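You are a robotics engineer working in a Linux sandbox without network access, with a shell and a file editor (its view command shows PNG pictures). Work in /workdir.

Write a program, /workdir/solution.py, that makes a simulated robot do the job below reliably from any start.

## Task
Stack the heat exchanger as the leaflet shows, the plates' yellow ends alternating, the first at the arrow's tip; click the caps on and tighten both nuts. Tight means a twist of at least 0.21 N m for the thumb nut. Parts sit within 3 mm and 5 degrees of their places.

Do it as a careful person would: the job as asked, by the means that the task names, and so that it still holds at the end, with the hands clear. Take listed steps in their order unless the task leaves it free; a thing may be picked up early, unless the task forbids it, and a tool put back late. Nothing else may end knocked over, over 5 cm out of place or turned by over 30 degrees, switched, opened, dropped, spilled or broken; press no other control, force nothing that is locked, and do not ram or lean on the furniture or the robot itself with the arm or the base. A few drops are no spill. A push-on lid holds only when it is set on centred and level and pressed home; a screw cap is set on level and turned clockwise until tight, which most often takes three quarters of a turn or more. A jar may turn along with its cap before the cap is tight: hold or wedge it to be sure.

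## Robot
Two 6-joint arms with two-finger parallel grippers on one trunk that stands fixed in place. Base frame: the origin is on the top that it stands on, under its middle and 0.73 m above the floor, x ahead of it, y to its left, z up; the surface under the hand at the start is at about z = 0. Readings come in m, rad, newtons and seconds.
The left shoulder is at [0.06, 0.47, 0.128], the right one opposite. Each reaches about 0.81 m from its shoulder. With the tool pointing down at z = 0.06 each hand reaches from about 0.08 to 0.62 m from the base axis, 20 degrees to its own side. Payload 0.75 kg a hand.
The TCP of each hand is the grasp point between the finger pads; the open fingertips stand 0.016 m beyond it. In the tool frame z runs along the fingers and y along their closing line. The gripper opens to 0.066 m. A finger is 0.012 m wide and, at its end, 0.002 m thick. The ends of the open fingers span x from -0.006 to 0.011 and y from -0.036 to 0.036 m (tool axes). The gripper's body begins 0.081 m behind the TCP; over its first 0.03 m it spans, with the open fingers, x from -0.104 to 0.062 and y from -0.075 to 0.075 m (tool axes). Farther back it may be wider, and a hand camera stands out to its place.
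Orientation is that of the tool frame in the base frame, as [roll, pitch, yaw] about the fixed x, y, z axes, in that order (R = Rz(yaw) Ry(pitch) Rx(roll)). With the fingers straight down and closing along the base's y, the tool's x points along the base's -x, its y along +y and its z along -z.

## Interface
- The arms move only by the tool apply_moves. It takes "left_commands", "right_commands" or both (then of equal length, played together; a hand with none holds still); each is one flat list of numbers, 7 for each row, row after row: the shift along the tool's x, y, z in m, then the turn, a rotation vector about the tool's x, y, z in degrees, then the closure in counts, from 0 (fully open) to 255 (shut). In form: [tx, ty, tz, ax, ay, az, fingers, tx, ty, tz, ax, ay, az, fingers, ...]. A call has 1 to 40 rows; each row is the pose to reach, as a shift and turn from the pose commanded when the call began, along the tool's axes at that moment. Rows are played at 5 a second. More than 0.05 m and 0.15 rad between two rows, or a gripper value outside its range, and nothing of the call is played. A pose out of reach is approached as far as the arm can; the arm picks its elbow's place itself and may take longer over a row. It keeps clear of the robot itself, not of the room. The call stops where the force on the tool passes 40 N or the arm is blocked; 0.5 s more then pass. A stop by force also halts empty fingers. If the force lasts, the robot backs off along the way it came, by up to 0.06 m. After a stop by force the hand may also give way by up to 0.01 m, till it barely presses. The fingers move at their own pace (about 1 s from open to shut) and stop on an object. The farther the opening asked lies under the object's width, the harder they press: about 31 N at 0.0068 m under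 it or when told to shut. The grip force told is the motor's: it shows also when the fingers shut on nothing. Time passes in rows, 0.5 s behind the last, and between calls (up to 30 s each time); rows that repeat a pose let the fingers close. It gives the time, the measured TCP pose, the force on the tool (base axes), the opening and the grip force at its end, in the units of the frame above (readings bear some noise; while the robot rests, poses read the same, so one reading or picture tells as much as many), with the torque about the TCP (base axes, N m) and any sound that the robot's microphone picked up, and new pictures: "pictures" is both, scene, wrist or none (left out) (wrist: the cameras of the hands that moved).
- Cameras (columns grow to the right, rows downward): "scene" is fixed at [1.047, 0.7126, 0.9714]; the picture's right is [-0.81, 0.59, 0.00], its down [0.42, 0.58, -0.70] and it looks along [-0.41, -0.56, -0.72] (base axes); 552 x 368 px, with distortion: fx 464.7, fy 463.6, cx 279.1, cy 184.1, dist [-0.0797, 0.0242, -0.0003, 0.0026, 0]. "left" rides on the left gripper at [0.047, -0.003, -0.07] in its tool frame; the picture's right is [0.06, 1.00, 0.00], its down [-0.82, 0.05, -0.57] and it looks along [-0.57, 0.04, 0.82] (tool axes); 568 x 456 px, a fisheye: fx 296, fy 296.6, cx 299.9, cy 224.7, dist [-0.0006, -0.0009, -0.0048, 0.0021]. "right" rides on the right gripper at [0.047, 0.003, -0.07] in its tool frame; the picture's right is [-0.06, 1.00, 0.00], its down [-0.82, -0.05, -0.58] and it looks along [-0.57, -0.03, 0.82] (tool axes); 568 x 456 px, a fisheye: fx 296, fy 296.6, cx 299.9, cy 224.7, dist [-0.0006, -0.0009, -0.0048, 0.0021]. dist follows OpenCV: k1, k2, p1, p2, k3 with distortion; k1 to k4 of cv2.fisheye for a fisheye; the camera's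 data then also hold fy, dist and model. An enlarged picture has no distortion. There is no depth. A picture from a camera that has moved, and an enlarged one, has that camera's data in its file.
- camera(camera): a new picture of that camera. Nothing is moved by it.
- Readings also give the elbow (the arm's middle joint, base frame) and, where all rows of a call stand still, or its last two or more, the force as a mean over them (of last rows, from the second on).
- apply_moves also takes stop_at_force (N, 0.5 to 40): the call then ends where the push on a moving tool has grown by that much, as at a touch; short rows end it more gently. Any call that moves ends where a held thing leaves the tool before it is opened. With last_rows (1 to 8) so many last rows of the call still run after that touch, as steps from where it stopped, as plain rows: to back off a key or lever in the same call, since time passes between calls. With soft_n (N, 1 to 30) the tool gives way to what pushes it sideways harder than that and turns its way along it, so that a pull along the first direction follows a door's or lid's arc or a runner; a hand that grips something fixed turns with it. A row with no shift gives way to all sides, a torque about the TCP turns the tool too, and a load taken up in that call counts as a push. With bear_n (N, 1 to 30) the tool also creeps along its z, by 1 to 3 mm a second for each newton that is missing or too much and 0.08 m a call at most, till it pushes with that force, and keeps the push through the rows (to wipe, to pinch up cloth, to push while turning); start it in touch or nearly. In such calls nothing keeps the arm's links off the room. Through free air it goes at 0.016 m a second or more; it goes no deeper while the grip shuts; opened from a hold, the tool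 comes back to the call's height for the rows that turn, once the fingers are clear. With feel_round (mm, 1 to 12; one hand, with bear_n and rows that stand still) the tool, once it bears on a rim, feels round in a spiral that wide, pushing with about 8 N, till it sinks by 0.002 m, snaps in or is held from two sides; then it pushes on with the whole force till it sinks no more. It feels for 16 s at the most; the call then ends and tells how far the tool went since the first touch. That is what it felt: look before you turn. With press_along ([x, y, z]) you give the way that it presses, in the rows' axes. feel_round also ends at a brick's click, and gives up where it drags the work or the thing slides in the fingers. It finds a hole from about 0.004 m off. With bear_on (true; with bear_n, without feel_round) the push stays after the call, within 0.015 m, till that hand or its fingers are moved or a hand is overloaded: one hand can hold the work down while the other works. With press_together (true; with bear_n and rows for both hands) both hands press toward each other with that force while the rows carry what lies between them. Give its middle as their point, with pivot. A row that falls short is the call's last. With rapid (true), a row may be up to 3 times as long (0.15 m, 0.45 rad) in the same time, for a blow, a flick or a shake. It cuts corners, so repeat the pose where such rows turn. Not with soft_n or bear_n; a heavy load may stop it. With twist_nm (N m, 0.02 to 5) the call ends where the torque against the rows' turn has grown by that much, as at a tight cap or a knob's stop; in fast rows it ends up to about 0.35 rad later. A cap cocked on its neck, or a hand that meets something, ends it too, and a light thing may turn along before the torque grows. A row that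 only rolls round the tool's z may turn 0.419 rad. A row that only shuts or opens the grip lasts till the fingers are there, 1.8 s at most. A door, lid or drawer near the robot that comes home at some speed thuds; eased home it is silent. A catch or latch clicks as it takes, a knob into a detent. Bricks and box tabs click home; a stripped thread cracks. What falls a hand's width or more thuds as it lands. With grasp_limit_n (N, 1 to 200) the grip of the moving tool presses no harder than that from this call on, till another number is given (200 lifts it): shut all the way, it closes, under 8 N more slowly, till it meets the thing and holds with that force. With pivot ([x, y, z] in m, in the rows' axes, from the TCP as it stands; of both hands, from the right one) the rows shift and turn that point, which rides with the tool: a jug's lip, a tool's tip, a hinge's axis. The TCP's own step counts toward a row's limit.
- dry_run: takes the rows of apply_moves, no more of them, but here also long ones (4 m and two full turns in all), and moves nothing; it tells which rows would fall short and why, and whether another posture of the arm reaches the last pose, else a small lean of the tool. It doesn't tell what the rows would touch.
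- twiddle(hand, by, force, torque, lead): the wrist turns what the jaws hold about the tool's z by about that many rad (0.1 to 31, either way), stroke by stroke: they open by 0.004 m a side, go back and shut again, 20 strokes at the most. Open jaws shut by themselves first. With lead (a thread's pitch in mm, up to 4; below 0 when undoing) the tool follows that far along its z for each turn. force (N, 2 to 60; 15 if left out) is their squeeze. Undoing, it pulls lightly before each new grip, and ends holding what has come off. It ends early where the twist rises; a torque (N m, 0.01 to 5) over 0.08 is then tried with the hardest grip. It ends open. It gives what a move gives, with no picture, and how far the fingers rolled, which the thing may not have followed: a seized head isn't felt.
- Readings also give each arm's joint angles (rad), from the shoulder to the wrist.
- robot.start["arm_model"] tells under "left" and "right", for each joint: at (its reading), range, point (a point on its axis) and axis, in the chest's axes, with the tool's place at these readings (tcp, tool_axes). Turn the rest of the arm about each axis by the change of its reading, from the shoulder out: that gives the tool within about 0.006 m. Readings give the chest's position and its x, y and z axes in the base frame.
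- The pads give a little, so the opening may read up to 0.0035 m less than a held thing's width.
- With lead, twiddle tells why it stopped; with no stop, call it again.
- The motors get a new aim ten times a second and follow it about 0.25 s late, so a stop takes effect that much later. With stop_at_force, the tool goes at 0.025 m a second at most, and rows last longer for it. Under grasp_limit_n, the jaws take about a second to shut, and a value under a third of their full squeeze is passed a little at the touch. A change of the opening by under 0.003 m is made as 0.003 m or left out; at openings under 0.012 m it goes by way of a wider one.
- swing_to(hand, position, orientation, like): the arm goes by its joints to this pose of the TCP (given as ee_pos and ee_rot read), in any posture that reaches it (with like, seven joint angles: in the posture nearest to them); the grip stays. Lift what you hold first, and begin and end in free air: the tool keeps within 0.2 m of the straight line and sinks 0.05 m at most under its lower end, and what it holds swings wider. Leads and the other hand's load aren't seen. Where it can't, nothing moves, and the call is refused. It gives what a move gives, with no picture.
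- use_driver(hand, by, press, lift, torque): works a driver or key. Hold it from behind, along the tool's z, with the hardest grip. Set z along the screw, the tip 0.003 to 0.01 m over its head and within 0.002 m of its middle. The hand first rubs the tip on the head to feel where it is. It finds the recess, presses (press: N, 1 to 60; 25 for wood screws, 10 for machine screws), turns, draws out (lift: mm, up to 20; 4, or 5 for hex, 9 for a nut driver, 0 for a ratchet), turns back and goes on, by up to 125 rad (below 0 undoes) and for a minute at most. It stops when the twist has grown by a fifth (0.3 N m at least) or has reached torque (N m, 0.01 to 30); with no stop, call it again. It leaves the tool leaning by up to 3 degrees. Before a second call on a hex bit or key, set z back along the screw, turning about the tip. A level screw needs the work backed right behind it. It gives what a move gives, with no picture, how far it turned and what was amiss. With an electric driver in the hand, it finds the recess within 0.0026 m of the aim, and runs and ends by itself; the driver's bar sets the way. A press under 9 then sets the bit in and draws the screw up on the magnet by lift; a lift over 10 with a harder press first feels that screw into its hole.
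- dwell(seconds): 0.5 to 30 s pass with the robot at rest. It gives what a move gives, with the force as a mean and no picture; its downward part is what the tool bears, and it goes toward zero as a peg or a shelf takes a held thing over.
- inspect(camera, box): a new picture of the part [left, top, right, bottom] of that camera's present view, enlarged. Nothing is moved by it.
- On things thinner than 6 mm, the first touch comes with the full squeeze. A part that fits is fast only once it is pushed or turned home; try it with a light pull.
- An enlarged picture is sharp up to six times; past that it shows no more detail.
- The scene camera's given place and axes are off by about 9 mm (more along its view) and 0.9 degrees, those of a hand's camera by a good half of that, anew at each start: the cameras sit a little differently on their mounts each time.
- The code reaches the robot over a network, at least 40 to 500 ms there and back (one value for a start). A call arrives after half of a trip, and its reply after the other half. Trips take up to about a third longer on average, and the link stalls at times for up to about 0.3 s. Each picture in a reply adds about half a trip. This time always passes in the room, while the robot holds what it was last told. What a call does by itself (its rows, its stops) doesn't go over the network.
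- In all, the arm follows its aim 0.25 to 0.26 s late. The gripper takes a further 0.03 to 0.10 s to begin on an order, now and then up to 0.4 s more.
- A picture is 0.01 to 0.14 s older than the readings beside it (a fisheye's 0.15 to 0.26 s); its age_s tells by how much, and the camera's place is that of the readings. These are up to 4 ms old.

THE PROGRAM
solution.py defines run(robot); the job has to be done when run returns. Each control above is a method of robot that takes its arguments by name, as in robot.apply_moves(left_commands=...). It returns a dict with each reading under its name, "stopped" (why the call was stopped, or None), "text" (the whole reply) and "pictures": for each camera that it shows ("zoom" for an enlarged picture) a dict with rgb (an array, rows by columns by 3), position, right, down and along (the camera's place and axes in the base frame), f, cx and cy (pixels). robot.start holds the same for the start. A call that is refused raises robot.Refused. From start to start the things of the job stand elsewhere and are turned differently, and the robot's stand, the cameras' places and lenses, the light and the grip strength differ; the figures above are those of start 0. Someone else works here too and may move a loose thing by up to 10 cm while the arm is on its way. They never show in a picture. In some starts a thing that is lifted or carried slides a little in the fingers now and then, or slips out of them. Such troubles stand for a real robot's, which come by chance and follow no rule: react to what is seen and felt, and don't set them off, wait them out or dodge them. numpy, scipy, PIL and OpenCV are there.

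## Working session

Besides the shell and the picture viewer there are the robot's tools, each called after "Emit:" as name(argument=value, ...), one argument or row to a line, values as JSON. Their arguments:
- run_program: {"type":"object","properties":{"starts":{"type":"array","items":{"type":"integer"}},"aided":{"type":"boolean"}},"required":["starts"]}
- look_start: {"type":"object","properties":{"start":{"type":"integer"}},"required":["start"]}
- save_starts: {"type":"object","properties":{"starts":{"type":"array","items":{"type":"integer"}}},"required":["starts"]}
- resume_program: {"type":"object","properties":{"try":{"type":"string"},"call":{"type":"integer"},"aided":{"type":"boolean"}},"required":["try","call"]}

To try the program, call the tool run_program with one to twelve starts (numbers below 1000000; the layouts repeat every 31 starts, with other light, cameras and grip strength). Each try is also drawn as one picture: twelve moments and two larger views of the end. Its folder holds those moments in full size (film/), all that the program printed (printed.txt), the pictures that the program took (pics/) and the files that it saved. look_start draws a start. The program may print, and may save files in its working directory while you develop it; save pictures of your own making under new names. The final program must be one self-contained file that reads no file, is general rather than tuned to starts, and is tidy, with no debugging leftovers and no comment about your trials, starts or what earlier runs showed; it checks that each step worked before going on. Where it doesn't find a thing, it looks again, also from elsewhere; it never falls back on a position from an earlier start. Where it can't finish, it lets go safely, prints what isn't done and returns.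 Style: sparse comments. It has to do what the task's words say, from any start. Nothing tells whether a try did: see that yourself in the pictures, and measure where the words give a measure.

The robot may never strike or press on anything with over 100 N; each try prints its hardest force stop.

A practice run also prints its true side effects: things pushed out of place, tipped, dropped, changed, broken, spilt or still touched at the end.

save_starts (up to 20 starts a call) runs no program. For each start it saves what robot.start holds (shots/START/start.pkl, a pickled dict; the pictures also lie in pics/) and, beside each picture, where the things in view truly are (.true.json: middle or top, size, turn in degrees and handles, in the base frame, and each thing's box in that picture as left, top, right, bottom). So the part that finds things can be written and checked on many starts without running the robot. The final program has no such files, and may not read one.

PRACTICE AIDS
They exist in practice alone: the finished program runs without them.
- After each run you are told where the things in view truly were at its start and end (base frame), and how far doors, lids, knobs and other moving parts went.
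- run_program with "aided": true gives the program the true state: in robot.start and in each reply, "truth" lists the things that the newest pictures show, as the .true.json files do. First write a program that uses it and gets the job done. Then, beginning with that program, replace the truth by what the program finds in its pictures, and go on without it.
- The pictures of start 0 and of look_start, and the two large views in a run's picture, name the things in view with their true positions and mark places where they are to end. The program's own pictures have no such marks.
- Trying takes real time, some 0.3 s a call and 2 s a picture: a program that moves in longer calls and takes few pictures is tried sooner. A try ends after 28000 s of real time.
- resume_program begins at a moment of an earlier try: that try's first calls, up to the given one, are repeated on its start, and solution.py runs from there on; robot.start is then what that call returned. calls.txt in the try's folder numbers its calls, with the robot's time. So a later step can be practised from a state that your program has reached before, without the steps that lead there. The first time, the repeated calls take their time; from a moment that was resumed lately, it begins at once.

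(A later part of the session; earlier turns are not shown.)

```bash
cd /workdir && cat src/p5_job.py
```

```text
# ---------------------------------------------------------------- the job

# Views over the left half of the work area: TCP, heading, lean and roll. The right hand mirrors them.
LOOKOUTS = (((0.42, 0.42, 0.17), 0, 15, 0), ((0.46, 0.42, 0.17), -90, 0, 0), ((0.46, 0.26, 0.17), -90, 0, 0),
            ((0.46, 0.12, 0.17), -90, -12, 0), ((0.43, 0.24, 0.16), -45, 0, 15), ((0.44, 0.28, 0.16), 0, 25, 0),
            ((0.43, 0.28, 0.16), 45, 0, -15), ((0.42, 0.04, 0.16), 90, 25, 0), ((0.52, 0.20, 0.16), 90, 30, 0),
            ((0.46, 0.30, 0.16), 150, -10, 0), ((0.45, 0.33, 0.16), 90, 10, 0))
PARKING = (0.38, 0.42, 0.2)
LOOSE_KINDS = (PLATE, COVER, CAP, SLEEVE, NUT)
LOOK_HEIGHT = 45 * MM
HOVER = 7 * MM
TRIES = 5


class Part:
    def __init__(self, kind, pose):
        self.kind, self.pose = kind, pose

    @property
    def cloud(self):
        return carry(self.pose, self.kind.cloud)


class Grip:
    """A way to carry a part from source to seat; hold is the tool's pose in the part's frame."""

    def __init__(self, cost, arm, part, hold, source, seat):
        self.cost, self.arm, self.part, self.hold, self.source, self.seat = cost, arm, part, hold, source, seat


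def hold(depth, lean, offset):
    """The tool in a part's frame, with the fingertips' lowest corner at that depth."""
    tips = hand_pose((0, 0, TIP_HALF * np.sin(lean) - depth), 0)
    return tips @ shift(x=-offset) @ turn(1, lean) @ shift(-TIP_X, 0, -TIP_Z)


def bite(held):
    """How far the fingertips reach under a held part's top."""
    return -carry(inverse(held), FINGERTIPS * (1, 0, 1))[:, 2].min()


class Job:
    def __init__(self, robot):
        self.robot = robot
        self.arms = [Arm(robot, "left"), Arm(robot, "right")]
        self.mat = 0.01
        self.base = None
        self.loose, self.fitted = [], []
        self.held = None  # the carried part's pose in the tool's frame

    # ---- knowing the table

    def obstacles(self, without=None):
        clouds = [part.cloud for part in self.loose + self.fitted if part is not without]
        if self.base:
            x, y, _ = self.base.pose[:3, 3]
            leaflet = [(x - 0.13 - z / 2, y + side, z) for z in np.arange(0, 0.28, 0.02) for side in np.arange(-0.26, 0.2, 0.02)]
            clouds += [self.base.cloud, leaflet]
        return np.vstack(clouds or [[(0, 0, 0)]])

    def park(self, arm):
        goal = hand_pose(np.multiply(PARKING, (1, arm.sign, 1)), 0)
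        if np.linalg.norm(arm.tool[:3, 3] - goal[:3, 3]) > 0.06:
            arm.travel(goal, self.obstacles(), margin=30 * MM)

    def take_turn(self, arm):
        """Gets the other arm out of the way."""
        self.park(self.arms[self.arms.index(arm) - 1])

    def tour(self, arm):
        self.take_turn(arm)
        for position, heading, lean, roll in LOOKOUTS:
            goal = hand_pose(np.multiply(position, (1, arm.sign, 1)), arm.sign * heading * DEG, lean * DEG, arm.sign * roll * DEG)
            arm.travel(arm.within_reach(goal), self.obstacles())
            yield arm.look()

    def survey(self):
        for arm in self.arms:
            arm.regain_command()
        pictures = [picture for arm in self.arms for picture in self.tour(arm)]
        views = [(picture, kind, inverse(picture.pose) @ sighting.pose) for picture in pictures
                 for kind in (BASE, PLATE, COVER) for sighting in picture.detect(kind, self.mat)]
        self.mat = calibrate(self.arms, views)
        for picture in pictures:
            picture.tool = picture.arm.true_tool(picture.angles)
            picture.pose = picture.tool @ picture.arm.mount()
        bases = [picture.pose @ local for picture, kind, local in views if kind is BASE]
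        if len(bases) < 2:
            raise Trouble("the base wasn't found")
        self.base = Part(BASE, consensus(bases))
        self.base.pose[2, 3] = self.mat + BASE.rest
        self.take_stock(pictures)
        for arm in self.arms:
            self.take_turn(arm)
            self.overlook(arm, self.base.pose[:3, 3], 0.135)
            spread = np.r_[3 * MM, 3 * MM, 0.7 * MM, 0.15 * DEG, 0.15 * DEG, 0.3 * DEG]
            sighting = arm.look().fit(base_outline, self.base.pose, spread, 2.5 * MM)
            print(f"   base {np.round(difference(self.base.pose, sighting.pose) * 1e3, 1)} s{sighting.score:.2f} v{sighting.share:.2f}")  # DBG
            if sighting.score < BASE.least_score:
                raise Trouble("the base isn't where it was surveyed")
            arm.aim_off = sighting.pose @ inverse(self.base.pose)

    def overlook(self, arm, spot, height):
        """Brings the camera over a spot, leaning toward the hand's own side."""
        goal = hand_pose((spot[0], spot[1] + arm.sign * 10 * MM, height + TIP_Z), arm.sign * 90 * DEG, 24 * DEG)
        arm.travel(arm.within_reach(goal), self.obstacles(), margin=10 * MM)

    def take_stock(self, pictures):
        """Lists the loose parts that at least two of the pictures agree on."""
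        self.loose = []
        for kind in LOOSE_KINDS:
            poses = [sighting.pose for picture in pictures for sighting in self.loose_in(picture, kind)]
            for group in groups(poses, 10 * MM):
                print(f"   stock {kind.name} {show(consensus([poses[i] for i in group]))} x{len(group)}")  # DBG
                if len(group) > 1 or tilt_of(poses[group[0]]) < 3 * DEG and kind is PLATE:
                    self.loose.append(Part(kind, consensus([poses[i] for i in group])))

    def loose_in(self, picture, kind):
        return [sighting for sighting in picture.detect(kind, self.mat)
                if BASE.solid.distance(carry(inverse(self.base.pose), sighting.pose[:3, 3]) * (1, 1, 0) - 5 * MM * Z) > 0
                and -3 * MM < sighting.pose[2, 3] - self.mat - kind.height < 25 * MM]

    def refresh(self, picture, target):
        """Brings the list of loose parts up to date with a close view."""
        seen = []
        for part in list(self.loose):
            in_view = picture.shows(part.cloud).mean()
            if part is target or in_view > 0.7 and apart(part.pose, picture.pose) < 0.17:
                sighting = picture.locate(part.kind, part.pose)
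                if sighting:
                    print(f"   refresh {part.kind.name} {show(part.pose)} -> {show(sighting.pose)} s{sighting.score:.2f} v{sighting.share:.2f}")  # DBG2
                    part.pose = sighting.pose
                    seen.append(part)
                elif part is target:
                    self.loose.remove(part)
        for kind in LOOSE_KINDS:
            for sighting in self.loose_in(picture, kind):
                if all(apart(sighting.pose, part.pose) > 0.7 * kind.width for part in self.loose if part.kind is kind):
                    print(f"   new {kind.name} {show(sighting.pose)} s{sighting.score:.2f}")  # DBG
                    self.loose.append(Part(kind, sighting.pose))

    # ---- planning

    def strain(self, arm, tool, lift, gap, obstacles):
        """How awkward it is to come down to the pose from that high; infinite if it can't be done."""
        if not (arm.reaches(tool, FAR_REACH) and arm.reaches(raised(tool, lift), FAR_REACH)):
            return np.inf
        room = hand_clearance(tool, gap, obstacles)
        if room < 1 * MM:
            return np.inf
        stretch = max(arm.stretch(tool), arm.stretch(raised(tool, lift)))
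        return max(stretch - 0.58, 0) / MM + 3 * max(7 - room / MM, 0) + 2 * abs(arm.solve(tool)[5]) ** 2

    def grips(self, parts, seat, lift, upright=False):
        """The best grip for each part that can be brought down on the seat from that high."""
        kind, best = parts[0].kind, {}
        spins = [turn(2, angle * DEG) for angle in range(0, 360, 15 if kind.round else 180)]
        offsets = [0] if kind.round else [0, 10 * MM, 20 * MM]
        styles = [(0, -TIP_X)] if upright else itertools.product(np.arange(0, 44, 4) * DEG, offsets)
        around = {part: self.obstacles(without=part) for part in parts}
        at_seat = np.vstack([self.obstacles(without=parts[0])])
        release = raised(seat, max(kind.depth - kind.height, 0) + 1.5 * MM)
        lift -= release[2, 3] - seat[2, 3]
        for arm, (lean, offset) in itertools.product(self.arms, styles):
            tool = hold(kind.depth, lean, offset)
            placing = np.array([self.strain(arm, release @ spin @ tool, lift, kind.width + 4 * MM, at_seat) for spin in spins])
            if np.isinf(placing).all():
                continue
            for part in parts:
                tool = hold(min(kind.depth, part.pose[2, 3] - self.mat - 0.5 * MM), lean, offset)
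                picking = np.array([self.strain(arm, part.pose @ spin @ tool, 25 * MM, kind.width + 10 * MM, around[part])
                                    for spin in spins])
                i, j = (np.argmin(picking + placing),) * 2 if kind is PLATE else (picking.argmin(), placing.argmin())
                cost = picking[i] + placing[j] + 0.7 * lean / DEG + 0.6 * abs(offset) / MM
                if cost < (best[part].cost if part in best else np.inf):
                    best[part] = (Grip(cost, arm, part, spins[i] @ tool, part.pose, seat) if kind is PLATE else
                                  Grip(cost, arm, part, tool, part.pose @ spins[i], seat @ spins[j]))
        return best

    def plate_seat(self, layer):
        return self.base.pose @ level((0, 0, (layer + 1) * PLATE.height), layer % 2 * np.pi)

    def lift_over_rods(self, kind, seat):
        return self.base.pose[2, 3] + ROD_HEIGHT + kind.height + HOVER - seat[2, 3]

    def choose_plate(self, layer):
        """The grip for this layer that leaves the easiest work for the later ones."""
        plates = [part for part in self.loose if part.kind is PLATE]
        if not plates:
            return None
        seats = [self.plate_seat(k) for k in range(layer, min(layer + len(plates), PLATES))]
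        options = [self.grips(plates, seat, self.lift_over_rods(PLATE, seat)) for seat in seats]
        costs = [[option[plate].cost * (1 - 0.01 * k) if plate in option else 1e3 * (1 + (k == 0)) for plate in plates]
                 for k, option in enumerate(options)]
        return options[0].get(plates[linear_sum_assignment(costs)[1][0]])

    # ---- handling

    def pick(self, grip):
        """Takes the part and lifts it a little."""
        arm, part, kind = grip.arm, grip.part, grip.part.kind
        print(f"{kind.name}: {arm.side} cost {grip.cost:.0f} {show(grip.source)} lean {180 - tilt_of(grip.hold) / DEG:.0f} to {show(grip.seat)}")  # DBG
        self.take_turn(arm)
        arm.set_gap(min(kind.width + 12 * MM, OPEN_GAP))
        part.pose = grip.source
        arm.travel(arm.within_reach(raised(part.pose @ grip.hold, LOOK_HEIGHT)), self.obstacles())
        self.refresh(arm.look(), part)
        if part not in self.loose or not close_to(part.pose, grip.source, 8 * MM, 10 * DEG):
            raise Trouble(f"the {kind.name} is no longer where it was")
        arm.move(raised(part.pose @ grip.hold, kind.depth + 4 * MM))
        sighting = self.close_look(arm, kind, part.pose).locate(kind, part.pose)
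        if not sighting or not close_to(sighting.pose, part.pose, 4 * MM, 5 * DEG):
            raise Trouble(f"the {kind.name} is no longer where it was")
        print(f"   before grip {show(part.pose)} -> {show(sighting.pose)} s{sighting.score:.2f} v{sighting.share:.2f}")  # DBG
        part.pose = sighting.pose
        goal = part.pose @ grip.hold
        arm.move(goal, speed=0.04)
        arm.settle(goal, 1.2 * MM, rise=1.2 * MM)
        self.held = inverse(arm.tool) @ part.pose
        arm.set_gap(0)
        print(f"   gripped gap {arm.gap * 1e3:.1f} force {arm.force} off {np.round(difference(goal, arm.tool) * 1e3, 1)}")  # DBG
        if not grasps(arm, kind):
            raise Trouble(f"the fingers missed the {kind.name}")
        self.held[1, 3] = 0
        self.loose.remove(part)
        arm.move(raised(goal, 15 * MM), speed=0.05)

    def close_look(self, arm, kind, pose):
        if not kind.round:
            return arm.look()
        picture = arm.look(pose[:3, 3] - kind.height / 3 * Z, 28 * MM)
        picture.screens = [(rod, self.base.pose) for rod in RODS]
        return picture

    def check_hand(self, arm, kind):
        """Sees how the part lies in the fingers."""
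        if not grasps(arm, kind):
            raise Trouble(f"the {kind.name} has slipped out")
        picture = self.close_look(arm, kind, arm.tool @ self.held)
        pitch = 0.4 * DEG if kind.round else 8 * DEG
        slides = [picture.tool @ self.held @ shift(z=-drop * MM) for drop in (0, 5, 10)]
        sighting = picture.best_fit(kind, slides, np.r_[6 * MM, MM, 6 * MM, 0.25 * pitch, pitch, 2 * DEG])
        if not sighting:
            tipped = [slide @ turn(1, angle * DEG) for slide in slides for angle in (-12, 12, -24, 24)]
            sighting = picture.best_fit(kind, tipped, np.r_[6 * MM, MM, 6 * MM, 2 * DEG, 8 * DEG, 2 * DEG])
        if not sighting:
            raise Trouble(f"the {kind.name} isn't seen in the fingers")
        held = inverse(picture.tool) @ sighting.pose
        print(f"   in hand {np.round(difference(self.held, held) * 1e3, 1)} s{sighting.score:.2f} v{sighting.share:.2f} bite {bite(held) * 1e3:.1f} gap {arm.gap * 1e3:.1f} force {arm.force}")  # DBG
        self.held = held

    def bring(self, arm, kind, pose):
        arm.travel(arm.within_reach(pose @ inverse(self.held)), self.obstacles(), carry(self.held, kind.cloud))

    def enter(self, arm, kind, touching, depth):
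        """Lowers the part from where it would touch the tips of its posts until they are in its holes."""
        above = raised(touching, HOVER)
        for _ in range(TRIES):
            self.check_hand(arm, kind)
            arm.move(above @ inverse(self.held))
            arm.settle(above @ inverse(self.held), 0.7 * MM, carry(self.held, kind.holes))
            print(f"   hover {np.round((carry(arm.tool @ self.held, kind.holes) - carry(touching, kind.holes)) * 1e3, 1).tolist()}")  # DBG
            arm.move(raised(touching, -depth) @ inverse(self.held), speed=0.02, learn=False)
            self.check_hand(arm, kind)
            sunk = carry(touching, kind.holes) - carry(arm.tool @ self.held, kind.holes)
            print(f"   entered {np.round(-sunk * 1e3, 1).tolist()}")  # DBG
            if sunk[:, 2].min() > 2.5 * MM and np.abs(sunk[:, :2]).max() < 3 * MM:
                return
            arm.move(raised(arm.tool, HOVER + 12 * MM))
        raise Trouble(f"the {kind.name} doesn't go on")

    def lower(self, arm, kind, seat):
        """Slides the part down its posts as far as the fingers can go."""
        for _ in range(8):
            height = (arm.tool @ self.held)[2, 3] - seat[2, 3]
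            lowest = max(bite(self.held) - kind.height, 0) + 1.5 * MM
            if height < lowest + 3 * MM:
                return
            arm.move(raised(seat, max(lowest, height - 40 * MM)) @ inverse(self.held), speed=0.04, learn=False)
            self.check_hand(arm, kind)
        raise Trouble(f"the {kind.name} sticks on its way down")

    def let_go(self, arm, kind):
        arm.set_gap(min(kind.width + 8 * MM, OPEN_GAP) if kind.round else OPEN_GAP)
        self.held = None
        arm.move(raised(arm.tool, 35 * MM))

    def thread_on(self, grip):
        """Slides a plate, the cover or a sleeve onto the rods."""
        arm, kind = grip.arm, grip.part.kind
        seat = arm.aim_off @ grip.seat
        touching = raised(seat, self.lift_over_rods(kind, grip.seat) - HOVER)
        self.pick(grip)
        self.bring(arm, kind, raised(touching, HOVER + 6 * MM))
        self.enter(arm, kind, touching, 8 * MM)
        self.lower(arm, kind, seat)
        self.let_go(arm, kind)
        sighting = self.close_look(arm, kind, seat).locate(kind, seat)
        print(f"   placed {sighting and np.round(difference(seat, sighting.pose) * 1e3, 1)} {sighting and sighting.score}")  # DBG
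        self.fitted.append(Part(kind, grip.seat))

    def click_on(self, grip):
        arm = grip.arm
        if self.held is None:
            self.pick(grip)
        self.bring(arm, CAP, raised(arm.aim_off @ grip.seat, NOZZLE_HEIGHT + HOVER + 8 * MM))
        cover = next(part.pose for part in self.fitted if part.kind is COVER)
        picture = arm.look()
        picture.screens = [(CAP.solid, pose) for pose in [picture.tool @ self.held] + [p.pose for p in self.fitted if p.kind is CAP]]
        sighting = picture.fit(cover_outline, arm.aim_off @ cover, np.r_[MM, MM, 0.7 * MM, 0.15 * DEG, 0.15 * DEG, 0.5 * DEG], 2.5 * MM)
        print(f"   cover {np.round(difference(arm.aim_off @ cover, sighting.pose) * 1e3, 1)} s{sighting.score:.2f} v{sighting.share:.2f}")  # DBG
        seat = (sighting.pose @ inverse(cover) if sighting.score > 0.5 else arm.aim_off) @ grip.seat
        arm.snapped = False
        self.enter(arm, CAP, raised(seat, NOZZLE_HEIGHT), 8 * MM)
        goal = seat @ inverse(self.held)
        arm.move(goal, speed=0.02, learn=False)
        for force in range(5, 55, 5):
            arm.press(goal, force)
            print(f"   press {force} {arm.force} {np.round(difference(seat, arm.tool @ self.held) * 1e3, 1)}")  # DBG
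            if arm.snapped or arm.force[2] > 31:
                break
        arm.relax()
        print(f"   relaxed {arm.force}")  # DBG
        self.let_go(arm, CAP)
        sighting = self.close_look(arm, CAP, seat).locate(CAP, seat)
        print(f"   placed {sighting and np.round(difference(seat, sighting.pose) * 1e3, 1)} {sighting and sighting.score}")  # DBG
        self.fitted.append(Part(CAP, grip.seat))

    def set_down(self, grip):
        arm, kind = grip.arm, grip.part.kind
        self.bring(arm, kind, raised(grip.seat, 15 * MM))
        self.check_hand(arm, kind)
        arm.move(grip.seat @ inverse(self.held), speed=0.02, learn=False)
        self.loose.append(Part(kind, grip.seat))
        self.let_go(arm, kind)

    def best_grip(self, kind, seat, lift, upright=False):
        parts = [part for part in self.loose if part.kind is kind]
        return min(self.grips(parts, seat, lift, upright).values(), key=lambda grip: grip.cost, default=None)


def grasps(arm, kind):
    return abs(arm.gap - kind.width + 1.5 * MM) < 3.5 * MM


def close_to(a, b, distance, angle):
    step = difference(a, b)
    return np.linalg.norm(step[:3]) < distance and np.linalg.norm(step[3:]) < angle
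```

```bash
cd /workdir && cat dev/build.py dev/dbg.py dev/e12.py dev/e15.py dev/load.py
```

```text
import sys,glob,re
mode=sys.argv[1]; extra=sys.argv[2:]
src=''.join(open(f).read() for f in sorted(glob.glob('/workdir/src/p*.py')))
lines=src.split('\n')
if mode=='final': lines=[l for l in lines if '# DBG' not in l]
elif mode=='dbg': lines=[l for l in lines if '# DBG2' not in l]
src='\n'.join(lines).rstrip()+'\n'
if mode!='final': src+='\n'+open('/workdir/dev/dbg.py').read()
for f in extra: src+='\n'+open('/workdir/dev/'+f).read()
open('/workdir/solution.py','w').write(src)
compile(src,'solution.py','exec'); print(len(src.split('\n')),'lines')
import pickle as _pk, os as _os, time as _time
np.set_printoptions(precision=2, suppress=True, linewidth=220)
_LOG = []
def debug_picture(p):
    _LOG.append(dict(data=p.data, tool=p.tool, pose=p.pose, gap=p.gap, side=p.arm.side, angles=p.angles, given=p.arm.given_mount, shoulder=p.arm.shoulder, calibration=p.arm.calibration.copy(), read=p.arm.angles.copy(), t=p.arm.reply.get('time_s')))
    p.index = len(_LOG) - 1
def debug_save():
    _pk.dump(_LOG, open('log.pkl', 'wb'))
def show(p):
    return '[%s y%.1f t%.1f]'%(' '.join('%.1f'%v for v in p[:3,3]*1e3),yaw_of(p)/DEG,tilt_of(p)/DEG)
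_KINDS = {k.name: k for k in (BASE,) + LOOSE_KINDS}
class _Counter:
    def __init__(s, robot): s._r, s.n = robot, 0; s.start, s.Refused = robot.start, robot.Refused
    def __getattr__(s, name):
        f = getattr(s._r, name)
        def g(**k):
            s.n += 1
            return f(**k)
        return g
def save_state(job, tag):
    def part(p): return (p.kind.name, p.pose)
    arms = [{k: v for k, v in a.__dict__.items() if k != 'robot'} for a in job.arms]
    rest = {k: v for k, v in job.__dict__.items() if k not in ('robot', 'arms', 'base', 'loose', 'fitted')}
    _pk.dump(dict(arms=arms, base=part(job.base), loose=[part(p) for p in job.loose], fitted=[part(p) for p in job.fitted], rest=rest), open(f'state_{tag}.pkl', 'wb'))
    print(f'## state {tag} at call {job.robot.n} t={max(a.reply["time_s"] for a in job.arms)}')
def load_state(robot, path):
    d = _pk.load(open(path, 'rb')); job = Job.__new__(Job); job.robot = robot; job.arms = []
    for v in d['arms']:
        a = Arm.__new__(Arm); a.__dict__.update(v); a.robot = robot; job.arms.append(a)
    job.__dict__.update(d['rest']); mk = lambda t: Part(_KINDS[t[0]], t[1])
    job.base = mk(d['base']); job.loose = [mk(t) for t in d['loose']]; job.fitted = [mk(t) for t in d['fitted']]
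    return job
import builtins as _b
_OUT = open('out.txt', 'w')
def print(*a, **k):
    _b.print(*a, **k, file=_OUT); _OUT.flush()
def debug_reply(arm):
    extra = [l for l in arm.reply['text'].split('\n') if l and not l.startswith(('left_', 'right_', 'time_s', 'chest', 'left joints', 'right joints'))]
    if extra: print('   reply:', ' / '.join(extra)[:600])
def brief(r):
    return ' / '.join(l for l in r['text'].split('\n') if l and not l.startswith(('left_','right_elbow','chest','left joints')))
def nut_look(job,arm,pose):
    s=job.close_look(arm,NUT,pose).best_fit(NUT,[pose],np.r_[4*MM,4*MM,6*MM,5*DEG,5*DEG,5*DEG])
    print('nut',s and show(s.pose),s and s.score); return s.pose if s else pose
def run(robot):
    import traceback
    job=load_state(_Counter(robot),'/workdir/runs/019_start6/state_cap_held.pkl');job.robot.n=292
    for a in job.arms: a.snapped=False
    try:
        cover=job.fitted[-1].pose;arm=job.arms[0]
        h=hold(CAP.depth,24*DEG,0);job.held=inverse(h)
        job.click_on(Grip(0,arm,Part(CAP,None),h,None,level(carry(cover,PORTS[0]+CAP.height*Z),75*DEG)))
        for p in PORTS[1:]:
            job.click_on(job.best_grip(CAP,level(carry(cover,p+CAP.height*Z)),25*MM))
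        save_state(job,'caps')
        for h in HOLES:
            seat=level(carry(job.base.pose,h+(46+26)*MM*Z));job.thread_on(job.best_grip(SLEEVE,seat,job.lift_over_rods(SLEEVE,seat)))
        save_state(job,'sleeves')
        seat=level(carry(job.base.pose,HOLES[0]+(89+12)*MM*Z))
        grip=job.best_grip(NUT,seat,10*MM,True);arm=grip.arm
        job.pick(grip);touching=arm.aim_off@raised(grip.seat,2*MM)
        job.bring(arm,NUT,raised(touching,13*MM));save_state(job,'nut_held')
        job.check_hand(arm,NUT);arm.look()
        above=raised(touching,5*MM)
        arm.move(above@inverse(job.held));arm.settle(above@inverse(job.held),.5*MM,carry(job.held,NUT.holes))
        job.check_hand(arm,NUT)
        arm.move(raised(touching,-5*MM)@inverse(job.held),speed=.02,learn=False)
        for f in (3,6):
            arm.press(raised(touching,-1*MM)@inverse(job.held),f)
            job.check_hand(arm,NUT);print('rest',difference(touching,arm.tool@job.held)*1e3,arm.force)
        for k in range(4):
            arm.play([arm.command@turn(2,.4)]*2);print('roll',k,show(arm.tool@job.held),arm.force,arm.reply['right_torque'])
        pose=arm.tool@job.held
        arm.relax();job.let_go(arm,NUT);pose=nut_look(job,arm,pose);save_state(job,'nut_on')
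        for k in range(6):
            goal=level((*touching[:2,3],pose[2,3]),yaw_of(grip.seat))@hold(11*MM,0,-TIP_X)
            arm.move(raised(goal,18*MM));arm.move(goal,speed=.03);arm.settle(goal,.7*MM,rise=1.5*MM)
            print('before',show(arm.tool),arm.reply['time_s'],arm.reply['right_joint angles'][-1])
            r=job.robot.twiddle(hand='right',by=6.3 if k==0 else 25,lead=1.25,force=15,torque=.26);arm.take(r);print(brief(r));print('after',show(arm.tool))
            arm.lose_command();arm.closure=int(255*(1-arm.gap/OPEN_GAP));arm.move(raised(arm.tool,35*MM));arm.regain_command()
            arm.move(raised(goal,20*MM));pose=nut_look(job,arm,raised(pose,-(1.2 if k==0 else 4)*MM))
            if k and pose[2,3]<job.base.pose[2,3]+87*MM: break
    except Exception: print(traceback.format_exc()); _b.print(traceback.format_exc()[-200:])
    debug_save()
def nut_look(job,arm,pose):
    s=job.close_look(arm,NUT,pose).best_fit(NUT,[pose],np.r_[4*MM,4*MM,6*MM,1*DEG,1*DEG,1*DEG])
    print('nut',s and show(s.pose),s and s.score); return s.pose if s else pose
def true_nut(job,arm,pose):
    t=job.robot.camera(camera=arm.side)['truth']
    t=t if isinstance(t,list) else t.get('things',t)
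    n=[x for x in t if 'nut' in str(x.get('name',x))]
    pass
    try:
        x=min(n,key=lambda x:abs(x['centre'][1]-pose[1,3]));return 'z %.4f yaw %s'%(x['centre'][2],[v for k,v in x.items() if 'turn' in k or 'yaw' in k])
    except Exception as e: return str(n)[:200]
def tighten(job,arm,pose,limit,most):
    S=4.8
    def goal_for(pose):
        goal=level(pose[:3,3])@hold(11*MM,0,-TIP_X)
        return goal@turn(2,-S/2-arm.angles_for(goal)[5])
    arm.set_gap(NUT.width+8*MM)
    arm.travel(raised(goal_for(pose),20*MM),job.obstacles(),margin=8*MM)
    pose=nut_look(job,arm,pose);goal=goal_for(pose)
    arm.move(goal,speed=.03);done=False;fine=0
    for k in range(12):
        arm.settle(goal,.8*MM,rise=1.5*MM)
        arm.set_gap(0);arm.relax()
        if not grasps(arm,NUT): raise Trouble('lost')
        left=S
        while left>.05 and not done:
            step=min(left,np.clip((.25-arm.twist)/.1,.12,1.6)) if k>5 else S
            if fine: step=min(left,.12)
            left-=step;p0=arm.tool[:2,3]
            arm.roll(step,.3);walk=np.linalg.norm(arm.tool[:2,3]-p0)*1e3
            fine+=step*(fine>0 or arm.twist>.24)
            if k>5: print(k,'gap %.1f step %.2f twist %.2f dq %.0f walk %.1f'%(arm.gap*1e3,step,arm.twist,1e3*(arm.solve(arm.command)[5]-arm.angles[5]),walk),'q5 %.0f'%(arm.angles[5]/DEG),np.round((arm.tool[:3,3]-goal[:3,3])*1e3,1),np.round(arm.force),true_nut(job,arm,pose))
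            done=arm.twist>most or fine>3.5 or apart(arm.tool,goal)>4*MM
        arm.relax();arm.set_gap(50*MM)
        if done: break
        arm.roll(-S,.41)
        if k<8: goal=raised(goal,-1.25*MM*S/2/np.pi)
    print('end',true_nut(job,arm,pose))
    job.let_go(arm,NUT);nut_look(job,arm,goal@inverse(hold(11*MM,0,-TIP_X)))
def run(robot):
    import traceback
    job=load_state(_Counter(robot),'/workdir/runs/022_start6/state_sleeves.pkl');job.robot.n=426
    try:
        poses=[]
        for h in HOLES:
            seat=level(carry(job.base.pose,h+(89+5)*MM*Z))
            grip=job.best_grip(NUT,seat,19*MM);arm=grip.arm
            job.pick(grip);touching=arm.aim_off@raised(grip.seat,9*MM)
            try: job.bring(arm,NUT,raised(touching,13*MM));job.enter(arm,NUT,touching,8*MM)
            except Trouble: arm.move(raised(arm.tool,.05));arm.regain_command();break
            job.let_go(arm,NUT);poses.append(nut_look(job,arm,arm.aim_off@grip.seat));job.fitted.append(Part(NUT,grip.seat))
        save_state(job,'nuts_on')
        for arm,pose,limit,most in zip(job.arms[::-1],poses,(200,200),(.6,.6)):
            job.take_turn(arm);tighten(job,arm,pose,limit,most)
    except Exception: print(traceback.format_exc()); _b.print(traceback.format_exc()[-200:])
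    debug_save()
import sys,pickle,time,glob
import numpy as np
_src=''.join(open(f).read() for f in sorted(glob.glob('/workdir/src/p*.py')))
exec('\n'.join(l for l in _src.split('\n') if '# DBG2' not in l))
np.set_printoptions(precision=2,suppress=True,linewidth=220)
def fake_arm(e):
    a=Arm.__new__(Arm);a.side=e['side'];a.sign=1 if a.side=='left' else -1;a.shoulder=e['shoulder'];a.given_mount=e['given'];a.calibration=np.zeros(len(CALIBRATION_SPREAD));return a
def load_pictures(path, calibrated=False):
    L=pickle.load(open(path,'rb'));arms={};P=[]
    for e in L:
        a=arms.setdefault(e['side'],None) or fake_arm(e);arms[e['side']]=a
        if calibrated: a.calibration=e['calibration']
        p=Picture(e['data'],a.true_tool(e['read']),a.mount(),e['gap']);p.arm,p.angles=a,e['read'];p.e=e;P.append(p)
    return arms,P
def repose(p):
    p.tool=p.arm.true_tool(p.angles);p.pose=p.tool@p.arm.mount()
def show(p):
    return '[%s y%.1f t%.1f]'%(' '.join('%.1f'%v for v in p[:3,3]*1e3),yaw_of(p)/DEG,tilt_of(p)/DEG)
def overlay(p,items,scale=2,dots=True):
    im=cv2.resize(p.rgb,None,fx=scale,fy=scale,interpolation=cv2.INTER_CUBIC)
    for shape,pose in items:
        o=shape(carry(inverse(pose),p.pose[:3,3]),PLAIN if p.fisheye else ENLARGED);w=carry(pose,o[:,:3]);seen=p.shows(w,fingers=shape is not finger_outline)
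        for q,s in zip(p.pixels(w),seen):
            if np.isfinite(q).all() and np.abs(q).max()<5000: cv2.circle(im,(int(round((q[0]+.5)*scale-.5)),int(round((q[1]+.5)*scale-.5))),1 if scale>2 else 0,(0,255,0) if s else (255,0,255),-1)
    return im
def save(im,name='/tmp/m.png'): cv2.imwrite(name,im[...,::-1])
def debug_reply(a): pass
def debug_picture(p): pass
def offline_job(path):
    d=pickle.load(open(path,'rb'));job=Job.__new__(Job);job.robot=None;job.arms=[];K={k.name:k for k in (BASE,)+LOOSE_KINDS}
    for v in d['arms']:
        a=Arm.__new__(Arm);a.__dict__.update(v);job.arms.append(a)
    job.__dict__.update(d['rest']);mk=lambda t:Part(K[t[0]],t[1])
    job.base=mk(d['base']);job.loose=[mk(t) for t in d['loose']];job.fitted=[mk(t) for t in d['fitted']]
    return job
```

```bash
cd /workdir && cat runs/027_start6/out.txt | tail -150; ls runs/027_start6 runs/019_start6; cat runs/027_start6/printed.txt | tail -30
```

```text
nut: right cost 15 [554.7 -328.4 25.1 y15.0 t0.0] lean 8 to [416.0 -41.5 119.2 y-75.0 t0.0]
   new nut [615.2 -329.2 25.8 y0.0 t0.2] s0.76
   before grip [553.0 -328.7 25.9 y15.0 t0.1] -> [552.9 -328.7 26.1 y15.0 t0.1] s0.83 v1.00
   gripped gap 27.4 force [0.46 1.07 7.02] off [ 0.6  1.1  1.1  1.4 -0.3  0.6]
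   in hand [-0.5  0.2 -1.   0.  -0.2  0. ] s0.80 v0.83 bite 12.5 gap 27.4 force [ 0.86  1.35 -0.86]
   hover [[0.2, -0.6, 4.0]]
   in hand [ 0.  -0.  -0.  -0.  -0.9  0. ] s0.90 v0.83 bite 12.5 gap 27.4 force [4.9  5.86 0.75]
   entered [[0.3, -0.3, -4.5]]
nut [415.3 -41.0 118.5 y-75.0 t0.1] 0.7222222222222222
nut: right cost 43 [615.2 -329.2 25.8 y-90.0 t0.2] lean 40 to [416.9 98.5 119.2 y-150.0 t0.0]
   before grip [615.6 -328.8 26.4 y-90.0 t0.2] -> [615.4 -329.1 26.3 y-90.0 t0.2] s0.71 v1.00
   gripped gap 27.9 force [-2.2  -0.33  3.04] off [ 0.3 -0.   0.   1.3  0.4  0.6]
   in hand [-0.6  0.  -0.3 -0.   0.5  0. ] s0.72 v0.89 bite 12.0 gap 27.9 force [3.33 7.81 0.16]
   hover [[0.5, 0.5, 8.6]]
   in hand [ 0.5  0.   1.2  0.   0.3 -0. ] s0.66 v0.89 bite 13.2 gap 27.9 force [0.82 1.07 1.23]
   entered [[0.1, -0.1, -6.3]]
nut [416.0 97.9 122.8 y-150.0 t0.2] 0.7916666666666666
## state nuts_on at call 462 t=871.1
nut [416.0 -41.9 118.2 y-75.0 t0.2] 0.9444444444444444
6 gap 27.7 step 1.60 twist 0.03 dq 8 walk 0.7 q5 -46 [-0.2 -0.4 -0.9] [4. 4. 5.] z 0.1050 yaw [73.0]
6 gap 27.4 step 1.60 twist 0.01 dq 4 walk 1.1 q5 46 [-0.9  0.4 -1.2] [4. 4. 6.] z 0.1050 yaw [-17.0]
6 gap 27.4 step 1.60 twist 0.11 dq 8 walk 0.9 q5 137 [-0.4  1.1 -1.3] [3. 3. 0.] z 0.1050 yaw [-106.0]
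7 gap 27.4 step 1.60 twist 0.14 dq 11 walk 0.6 q5 -47 [-0.4 -0.3 -0.8] [-2. -2.  0.] z 0.1040 yaw [169.0]
7 gap 27.2 step 1.11 twist 0.20 dq 16 walk 0.5 q5 17 [-0.9 -0.2 -1.1] [5. 6. 5.] z 0.1040 yaw [108.0]
7 gap 27.2 step 0.49 twist 0.25 dq 20 walk 0.3 q5 44 [-1.1 -0.  -1.1] [-2. -3.  1.] z 0.1040 yaw [81.0]
7 gap 27.2 step 0.12 twist 0.27 dq 21 walk 0.0 q5 51 [-1.1 -0.  -1.1] [ 0. -1.  0.] z 0.1040 yaw [74.0]
7 gap 27.2 step 0.12 twist 0.26 dq 21 walk 0.1 q5 58 [-1.2  0.1 -1.1] [ 0. -1. -0.] z 0.1040 yaw [68.0]
7 gap 27.2 step 0.12 twist 0.26 dq 19 walk 0.1 q5 65 [-1.2  0.2 -1.2] [5. 6. 7.] z 0.1040 yaw [61.0]
7 gap 27.2 step 0.12 twist 0.27 dq 21 walk 0.1 q5 72 [-1.3  0.3 -1.2] [ 3.  4. -1.] z 0.1040 yaw [55.0]
7 gap 27.2 step 0.12 twist 0.25 dq 23 walk 0.0 q5 78 [-1.3  0.3 -1.2] [-2. -2. -1.] z 0.1040 yaw [48.0]
7 gap 27.2 step 0.12 twist 0.27 dq 24 walk 0.2 q5 85 [-1.2  0.5 -1.1] [-2. -3.  1.] z 0.1040 yaw [41.0]
7 gap 27.2 step 0.12 twist 0.27 dq 21 walk 0.0 q5 92 [-1.2  0.5 -1.1] [-4. -2.  0.] z 0.1040 yaw [34.0]
7 gap 27.2 step 0.12 twist 0.31 dq 21 walk 0.1 q5 99 [-1.2  0.6 -1.1] [-4. -5. -3.] z 0.1040 yaw [28.0]
7 gap 27.2 step 0.12 twist 0.31 dq 22 walk 0.1 q5 106 [-1.1  0.6 -1.1] [5. 6. 7.] z 0.1040 yaw [21.0]
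7 gap 27.2 step 0.12 twist 0.26 dq 23 walk 0.0 q5 113 [-1.1  0.7 -1.2] [6. 6. 4.] z 0.1040 yaw [15.0]
7 gap 27.2 step 0.12 twist 0.28 dq 25 walk 0.0 q5 120 [-1.1  0.7 -1.2] [-1. -2.  0.] z 0.1040 yaw [8.0]
7 gap 27.2 step 0.12 twist 0.30 dq 24 walk 0.1 q5 127 [-1.   0.6 -1.2] [-1. -2. -0.] z 0.1040 yaw [1.0]
7 gap 27.4 step 0.12 twist 0.43 dq 33 walk 0.9 q5 133 [-1.6  1.4 -1.2] [ 0. -0. -0.] z 0.1040 yaw [-1.0]
8 gap 27.6 step 0.12 twist 0.40 dq 25 walk 1.4 q5 -132 [ 0.7  0.2 -5. ] [7. 7. 5.] z 0.1040 yaw [-1.0]
8 gap 27.2 step 0.12 twist 0.14 dq 13 walk 1.4 q5 -125 [ 1.9 -0.6 -4.6] [ 1. -2. -8.] z 0.1040 yaw [-1.0]
8 gap 27.0 step 0.12 twist 0.29 dq 21 walk 1.4 q5 -118 [ 3.2 -1.2 -4.6] [ 0. -4. -8.] z 0.1040 yaw [-1.0]
8 gap 26.4 step 0.12 twist 0.24 dq 20 walk 2.1 q5 -111 [ 4.8 -2.4 -4.5] [ 5.  1. -3.] z 0.1040 yaw [-1.0]
end z 0.1040 yaw [-1.0]
nut [415.4 -42.7 111.2 y-172.7 t0.1] 0.8571428571428571
nut [416.3 97.5 118.9 y-150.0 t0.3] 0.8333333333333334
6 gap 27.2 step 1.60 twist 0.08 dq 6 walk 2.5 q5 -46 [-1.6  0.9 -0.3] [-6.  6. -5.] z 0.1050 yaw [98.0]
6 gap 27.2 step 1.60 twist 0.03 dq -2 walk 3.3 q5 46 [ 0.9  3.  -0.7] [1. 1. 1.] z 0.1050 yaw [7.0]
6 gap 27.2 step 1.60 twist 0.03 dq 7 walk 2.6 q5 137 [ 1.9  0.6 -0.8] [ 1.  0. -6.] z 0.1050 yaw [-84.0]
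7 gap 27.2 step 1.60 twist 0.06 dq 7 walk 1.6 q5 -46 [-1.5  1.1 -0.3] [-2.  2.  1.] z 0.1050 yaw [-172.0]
7 gap 27.2 step 1.60 twist 0.17 dq 11 walk 2.9 q5 45 [ 0.7  3.  -0.7] [ 2. -1. -5.] z 0.1040 yaw [99.0]
7 gap 27.2 step 0.76 twist 0.16 dq 10 walk 0.6 q5 89 [ 1.1  2.6 -0.8] [ 4. -4. -1.] z 0.1040 yaw [57.0]
7 gap 27.2 step 0.84 twist 0.23 dq 14 walk 1.7 q5 137 [ 1.5  0.9 -0.6] [ 2.  0. -4.] z 0.1040 yaw [10.0]
8 gap 23.8 step 1.60 twist 0.25 dq 23 walk 5.1 q5 -47 [-5.4  1.   0.8] [-6.  6.  7.] z 0.1050 yaw [-32.0]
end z 0.1040 yaw [-32.0]
nut [415.8 99.0 112.2 y89.6 t0.3] 0.6949152542372882
runs/019_start6:
calls.txt
film
film.png
log.pkl
out.txt
pics
printed.txt
solution.py
state_cap_held.pkl
state_cover.pkl
state_p0.pkl
state_p1.pkl
state_p2.pkl
state_p3.pkl
state_p4.pkl
state_p5.pkl
state_p6.pkl
state_p7.pkl
state_p8.pkl
state_survey.pkl

runs/027_start6:
calls.txt
film
film.png
log.pkl
out.txt
pics
printed.txt
solution.py
state_nuts_on.pkl
```

View /workdir/start0/pics/000_scene.png

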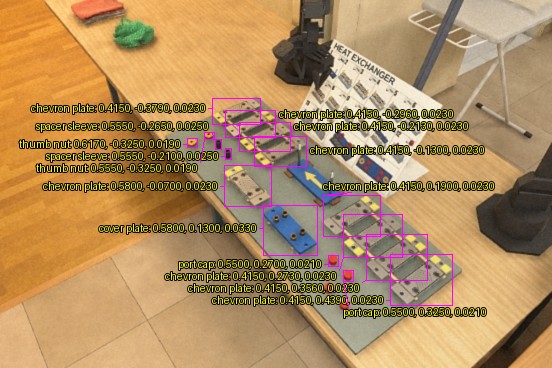

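```bash
cd /workdir && grep -h "placed" runs/019_start*/out.txt runs/02[0-2]_start6/out.txt | head -60; grep -l "left the tool" runs/*/out.txt runs/*/printed.txt runs/*/calls.txt 2>/dev/null; sed -n 1,60p runs/019_start5/out.txt
```

```text
   placed [ 0.5 -0.5 -0.5 -2.1  2.1 -2.4] 0.9931972789115646
   placed [-0.3  0.2 -0.3  4.3 -4.4  0.2] 1.0
   placed [ 0.4 -0.3 -0.1 -1.9  1.1  3.1] 0.9931972789115646
   placed [ 0.1 -0.4  0.3 -1.8  2.7  1.8] 0.9931972789115646
   placed [ 0.2 -0.2  0.2  2.6 -5.7 -5.1] 0.9931972789115646
   placed [-0.  -1.2  0.2 -4.4  1.8 -1.8] 0.9931972789115646
   placed [ 0.6  1.  -0.3 -3.7  2.6  0.4] 0.9931972789115646
   placed [-0.1  0.2  0.3 -7.1  1.5 -2.6] 0.9931972789115646
   placed [ 0.3 -0.6  0.5 -5.   1.4 -5.2] 0.9931972789115646
   placed [-0.3 -0.7  0.7  3.6 -3.3 -2.5] 1.0
   placed [ 0.1 -0.1  0.4  2.8 -3.7 -4. ] 0.9931972789115646
   placed [ 0.3 -0.   1.3 -5.7  1.4  4.3] 0.9931972789115646
   placed [-0.1  0.9  1.4  2.5 -3.9  3.9] 0.9931972789115646
   placed [-0.3  0.5  0.6 -6.3  0.4 -1.7] 0.9931972789115646
   placed [-0.2  0.7  0.6 -3.8  2.5 -0.7] 0.9897959183673469
   placed [ 0.1  0.   0.7 -5.   1.1 -0.5] 0.9931972789115646
   placed [-0.2  0.7  0.6 -4.1  1.6 -0.9] 0.9897959183673469
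   placed [-0.4  0.7  0.8 -6.3 -0.9 -3.9] 0.7377622377622378
   placed [ 1.2  0.   0.7 -0.4  4.3 -1.7] 0.9931972789115646
   placed [-0.6 -0.   0.6 -0.3 -4.7 -5.4] 1.0
   placed [-0.4  0.1  0.2  3.9 -2.6 -5.4] 0.9931972789115646
   placed [ 0.3 -0.2  0.6 -4.8  2.4 -5. ] 0.9965986394557823
   placed [-0.5  0.2  1.4  5.3 -2.3 -1.2] 0.9931972789115646
   placed [-0.6 -0.5  0.4 -4.5  2.5 -4.7] 0.9965986394557823
   placed [ 0.1 -0.5  0.7  0.2  4.5 -4. ] 0.9931972789115646
   placed [-0.1 -0.3  0.5 -6.   1.9  2.3] 0.9931972789115646
   placed [ 0.  -0.8  0.6 -1.3  3.1 -1.7] 0.9931972789115646
   placed [ 0.5  0.3  0.5 13.3  5.3  1. ] 0.7622377622377622
   placed [ 0.6  1.3 -1.5 -0.4  0.8  0. ] 1.0
   placed [ 0.6  0.3 -1.3 -0.9 -6.1 -0. ] 1.0
   placed [ 1.   0.5 -1.4  0.9 -4.8  0. ] 1.0
   placed [ 0.9 -0.  -1.4 -0.  -6.6  0. ] 1.0
   placed None None
   placed [ 0.4  1.1  0.  -2.6 10.5 -0. ] 0.7916666666666666
runs/013_start0/out.txt
runs/024_start6/out.txt
runs/025_start6/out.txt
runs/013_start0/printed.txt
runs/025_start6/printed.txt
   fingers [-2.8  2.3 -4.2 -1.7 10.9  0.5] 0.91
   fingers [-2.1 -3.1  4.2  2.1  8.3  2.1] 0.88
   calibration left [  2.7   6.4  -5.7  20.1  10.7 -43.8  -0.1  -7.1  -0.8   2.4  -2.5  -4.7   2.3  -0.8   3.8  -1.1]
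   calibration right [ 23.    4.3  -5.8 -37.5 -34.   16.   -5.8 -23.5  -0.9   0.6   2.1  -0.2  -4.5  -8.4   8.5   0.7]
   57 views, 10 landmarks, misfit 0.18 0.59 mat 0.0110
   stock plate [415.5 276.3 23.9 y0.4 t0.0] x8
   stock plate [415.1 359.6 24.1 y-179.6 t0.0] x7
   stock plate [416.2 193.3 24.2 y-179.7 t0.0] x7
   stock plate [421.0 -293.3 23.7 y-179.4 t0.0] x7
   stock plate [421.9 -376.4 24.3 y0.6 t0.0] x6
   stock plate [419.0 -127.2 24.2 y0.7 t0.0] x5
   stock plate [419.9 -210.1 24.3 y0.6 t0.0] x5
   stock plate [414.6 442.6 23.6 y-179.7 t0.0] x3
   stock plate [584.2 -65.3 23.2 y-89.7 t0.0] x2
   stock cover [582.2 134.0 28.8 y90.1 t0.0] x4
   stock cap [610.8 385.1 28.6 y-0.0 t0.0] x7
   stock cap [611.2 329.8 28.6 y-0.0 t0.0] x7
   stock cap [550.9 329.7 28.6 y0.0 t0.0] x7
   stock cap [551.4 274.4 28.5 y0.0 t0.0] x7
   stock sleeve [561.3 -260.8 36.6 y-0.0 t0.0] x6
   stock sleeve [560.9 -205.6 36.7 y0.0 t0.0] x5
   stock nut [562.4 -320.8 24.8 y0.0 t0.0] x3
   stock nut [624.5 -320.9 24.7 y0.0 t0.0] x1
   base [ 0.2  0.   0.1  0.3 -0.2 -0.5] s0.85 v1.00
   base [ 0.1 -0.5 -0.1  1.7 -1.3  4.6] s0.88 v1.00
survey 235.5210485458374 47.32461656
## state survey at call 54 t=156.9
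layer 0: left cost 34 [414.6 442.6 23.6 y-179.7 t0.0] lean 8
   before grip [414.1 442.7 23.5 y-179.7 t0.1] -> [413.8 442.9 23.5 y-179.6 t0.0] s0.91 v1.00
   gripped gap 52.9 force [0.43 0.05 4.64] off [ 0.3  0.   0.8  2.5 -0.7 -2.8]
   in hand [-0.4 -0.2  0.7 -0.6  1.6 -3.2] s1.00 v1.00 bite 12.2 gap 52.9 force [-1.23  1.31 -0.37]
   hover [[0.2, 0.0, -2.8], [0.1, 0.0, -2.3]]
   in hand [-0.   0.   0.   0.3  0.2 -0. ] s1.00 v1.00 bite 12.2 gap 52.9 force [ 5.19 -5.76  0.83]
   entered [[-0.4, 0.1, -18.1], [-0.0, 0.1, -17.4]]
   in hand [-0.  -0.  -0.   0.2 -0.3  0. ] s1.00 v1.00 bite 12.2 gap 52.9 force [ 0.79 -0.62  1.32]
   in hand [-0.   0.  -0.   0.  -0.2 -0. ] s0.99 v1.00 bite 12.2 gap 52.9 force [-0.88  0.2   7.14]
   placed [ 0.3 -0.6  0.5 -5.   1.4 -5.2] 0.9931972789115646
took 67.92775821685791 51.190373346
## state p0 at call 75 t=194.9
layer 1: left cost 33 [415.5 276.3 23.9 y0.4 t0.0] lean 8
   before grip [415.4 276.4 24.1 y0.3 t0.2] -> [415.3 276.5 23.7 y0.4 t0.1] s0.98 v1.00
   gripped gap 52.9 force [ 0.68 -0.56  4.72] off [-0.8 -0.5  0.7  0.2 -5.3 -4.6]
   in hand [-1.   0.2  1.1 -2.4  4.  -4.1] s0.99 v0.98 bite 12.6 gap 52.9 force [-3.41  3.77 -1.28]
   hover [[-0.6, 0.1, 0.1], [-0.5, 0.1, -0.0]]
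   in hand [ 0.   0.   0.  -0.5 -0.1  0.1] s0.99 v0.98 bite 12.6 gap 52.9 force [ 2.74 -2.6   0.79]
   entered [[0.3, 0.2, -17.1], [-0.3, 0.2, -17.5]]
   in hand [ 0.   0.   0.  -0.5 -0.3  0.1] s0.99 v0.98 bite 12.6 gap 52.9 force [ 0.69 -0.74  0.95]
   in hand [-0.  -0.  -0.   0.7  0.5 -0. ] s0.99 v0.98 bite 12.6 gap 52.9 force [ 1.33 -0.97  2.85]
   placed [-0.3 -0.7  0.7  3.6 -3.3 -2.5] 1.0
took 68.339848279953 54.836015434
## state p1 at call 96 t=230.8
layer 2: right cost 78 [584.2 -65.3 23.2 y-89.7 t0.0] lean 32
   new sleeve [568.9 -102.6 37.0 y-0.0 t0.1] s0.71
   before grip [583.4 -65.1 25.1 y-89.5 t0.2] -> [583.4 -65.0 25.1 y-89.5 t0.3] s0.99 v0.97
   gripped gap 52.9 force [-0.23 -1.01  6.22] off [-0.1  1.5  0.5 -2.4  7.2  3. ]
   in hand [-0.1 -0.3  0.5  0.2 -3.3 13. ] s1.00 v0.93 bite 12.1 gap 52.9 force [ 4.61  3.9  -0.04]
   hover [[0.1, -0.4, -2.6], [0.5, -0.4, -3.4]]
   in hand [ 0.   0.   0.1 -0.1  3.9 -0.3] s1.00 v0.92 bite 12.1 gap 52.9 force [0.91 0.91 1.25]
   entered [[-0.5, -0.5, -14.9], [-0.6, -0.5, -14.0]]
   in hand [-0.  -0.   0.   1.4 -0.2 -0. ] s1.00 v0.92 bite 12.1 gap 52.9 force [0.81 0.48 0.83]
```

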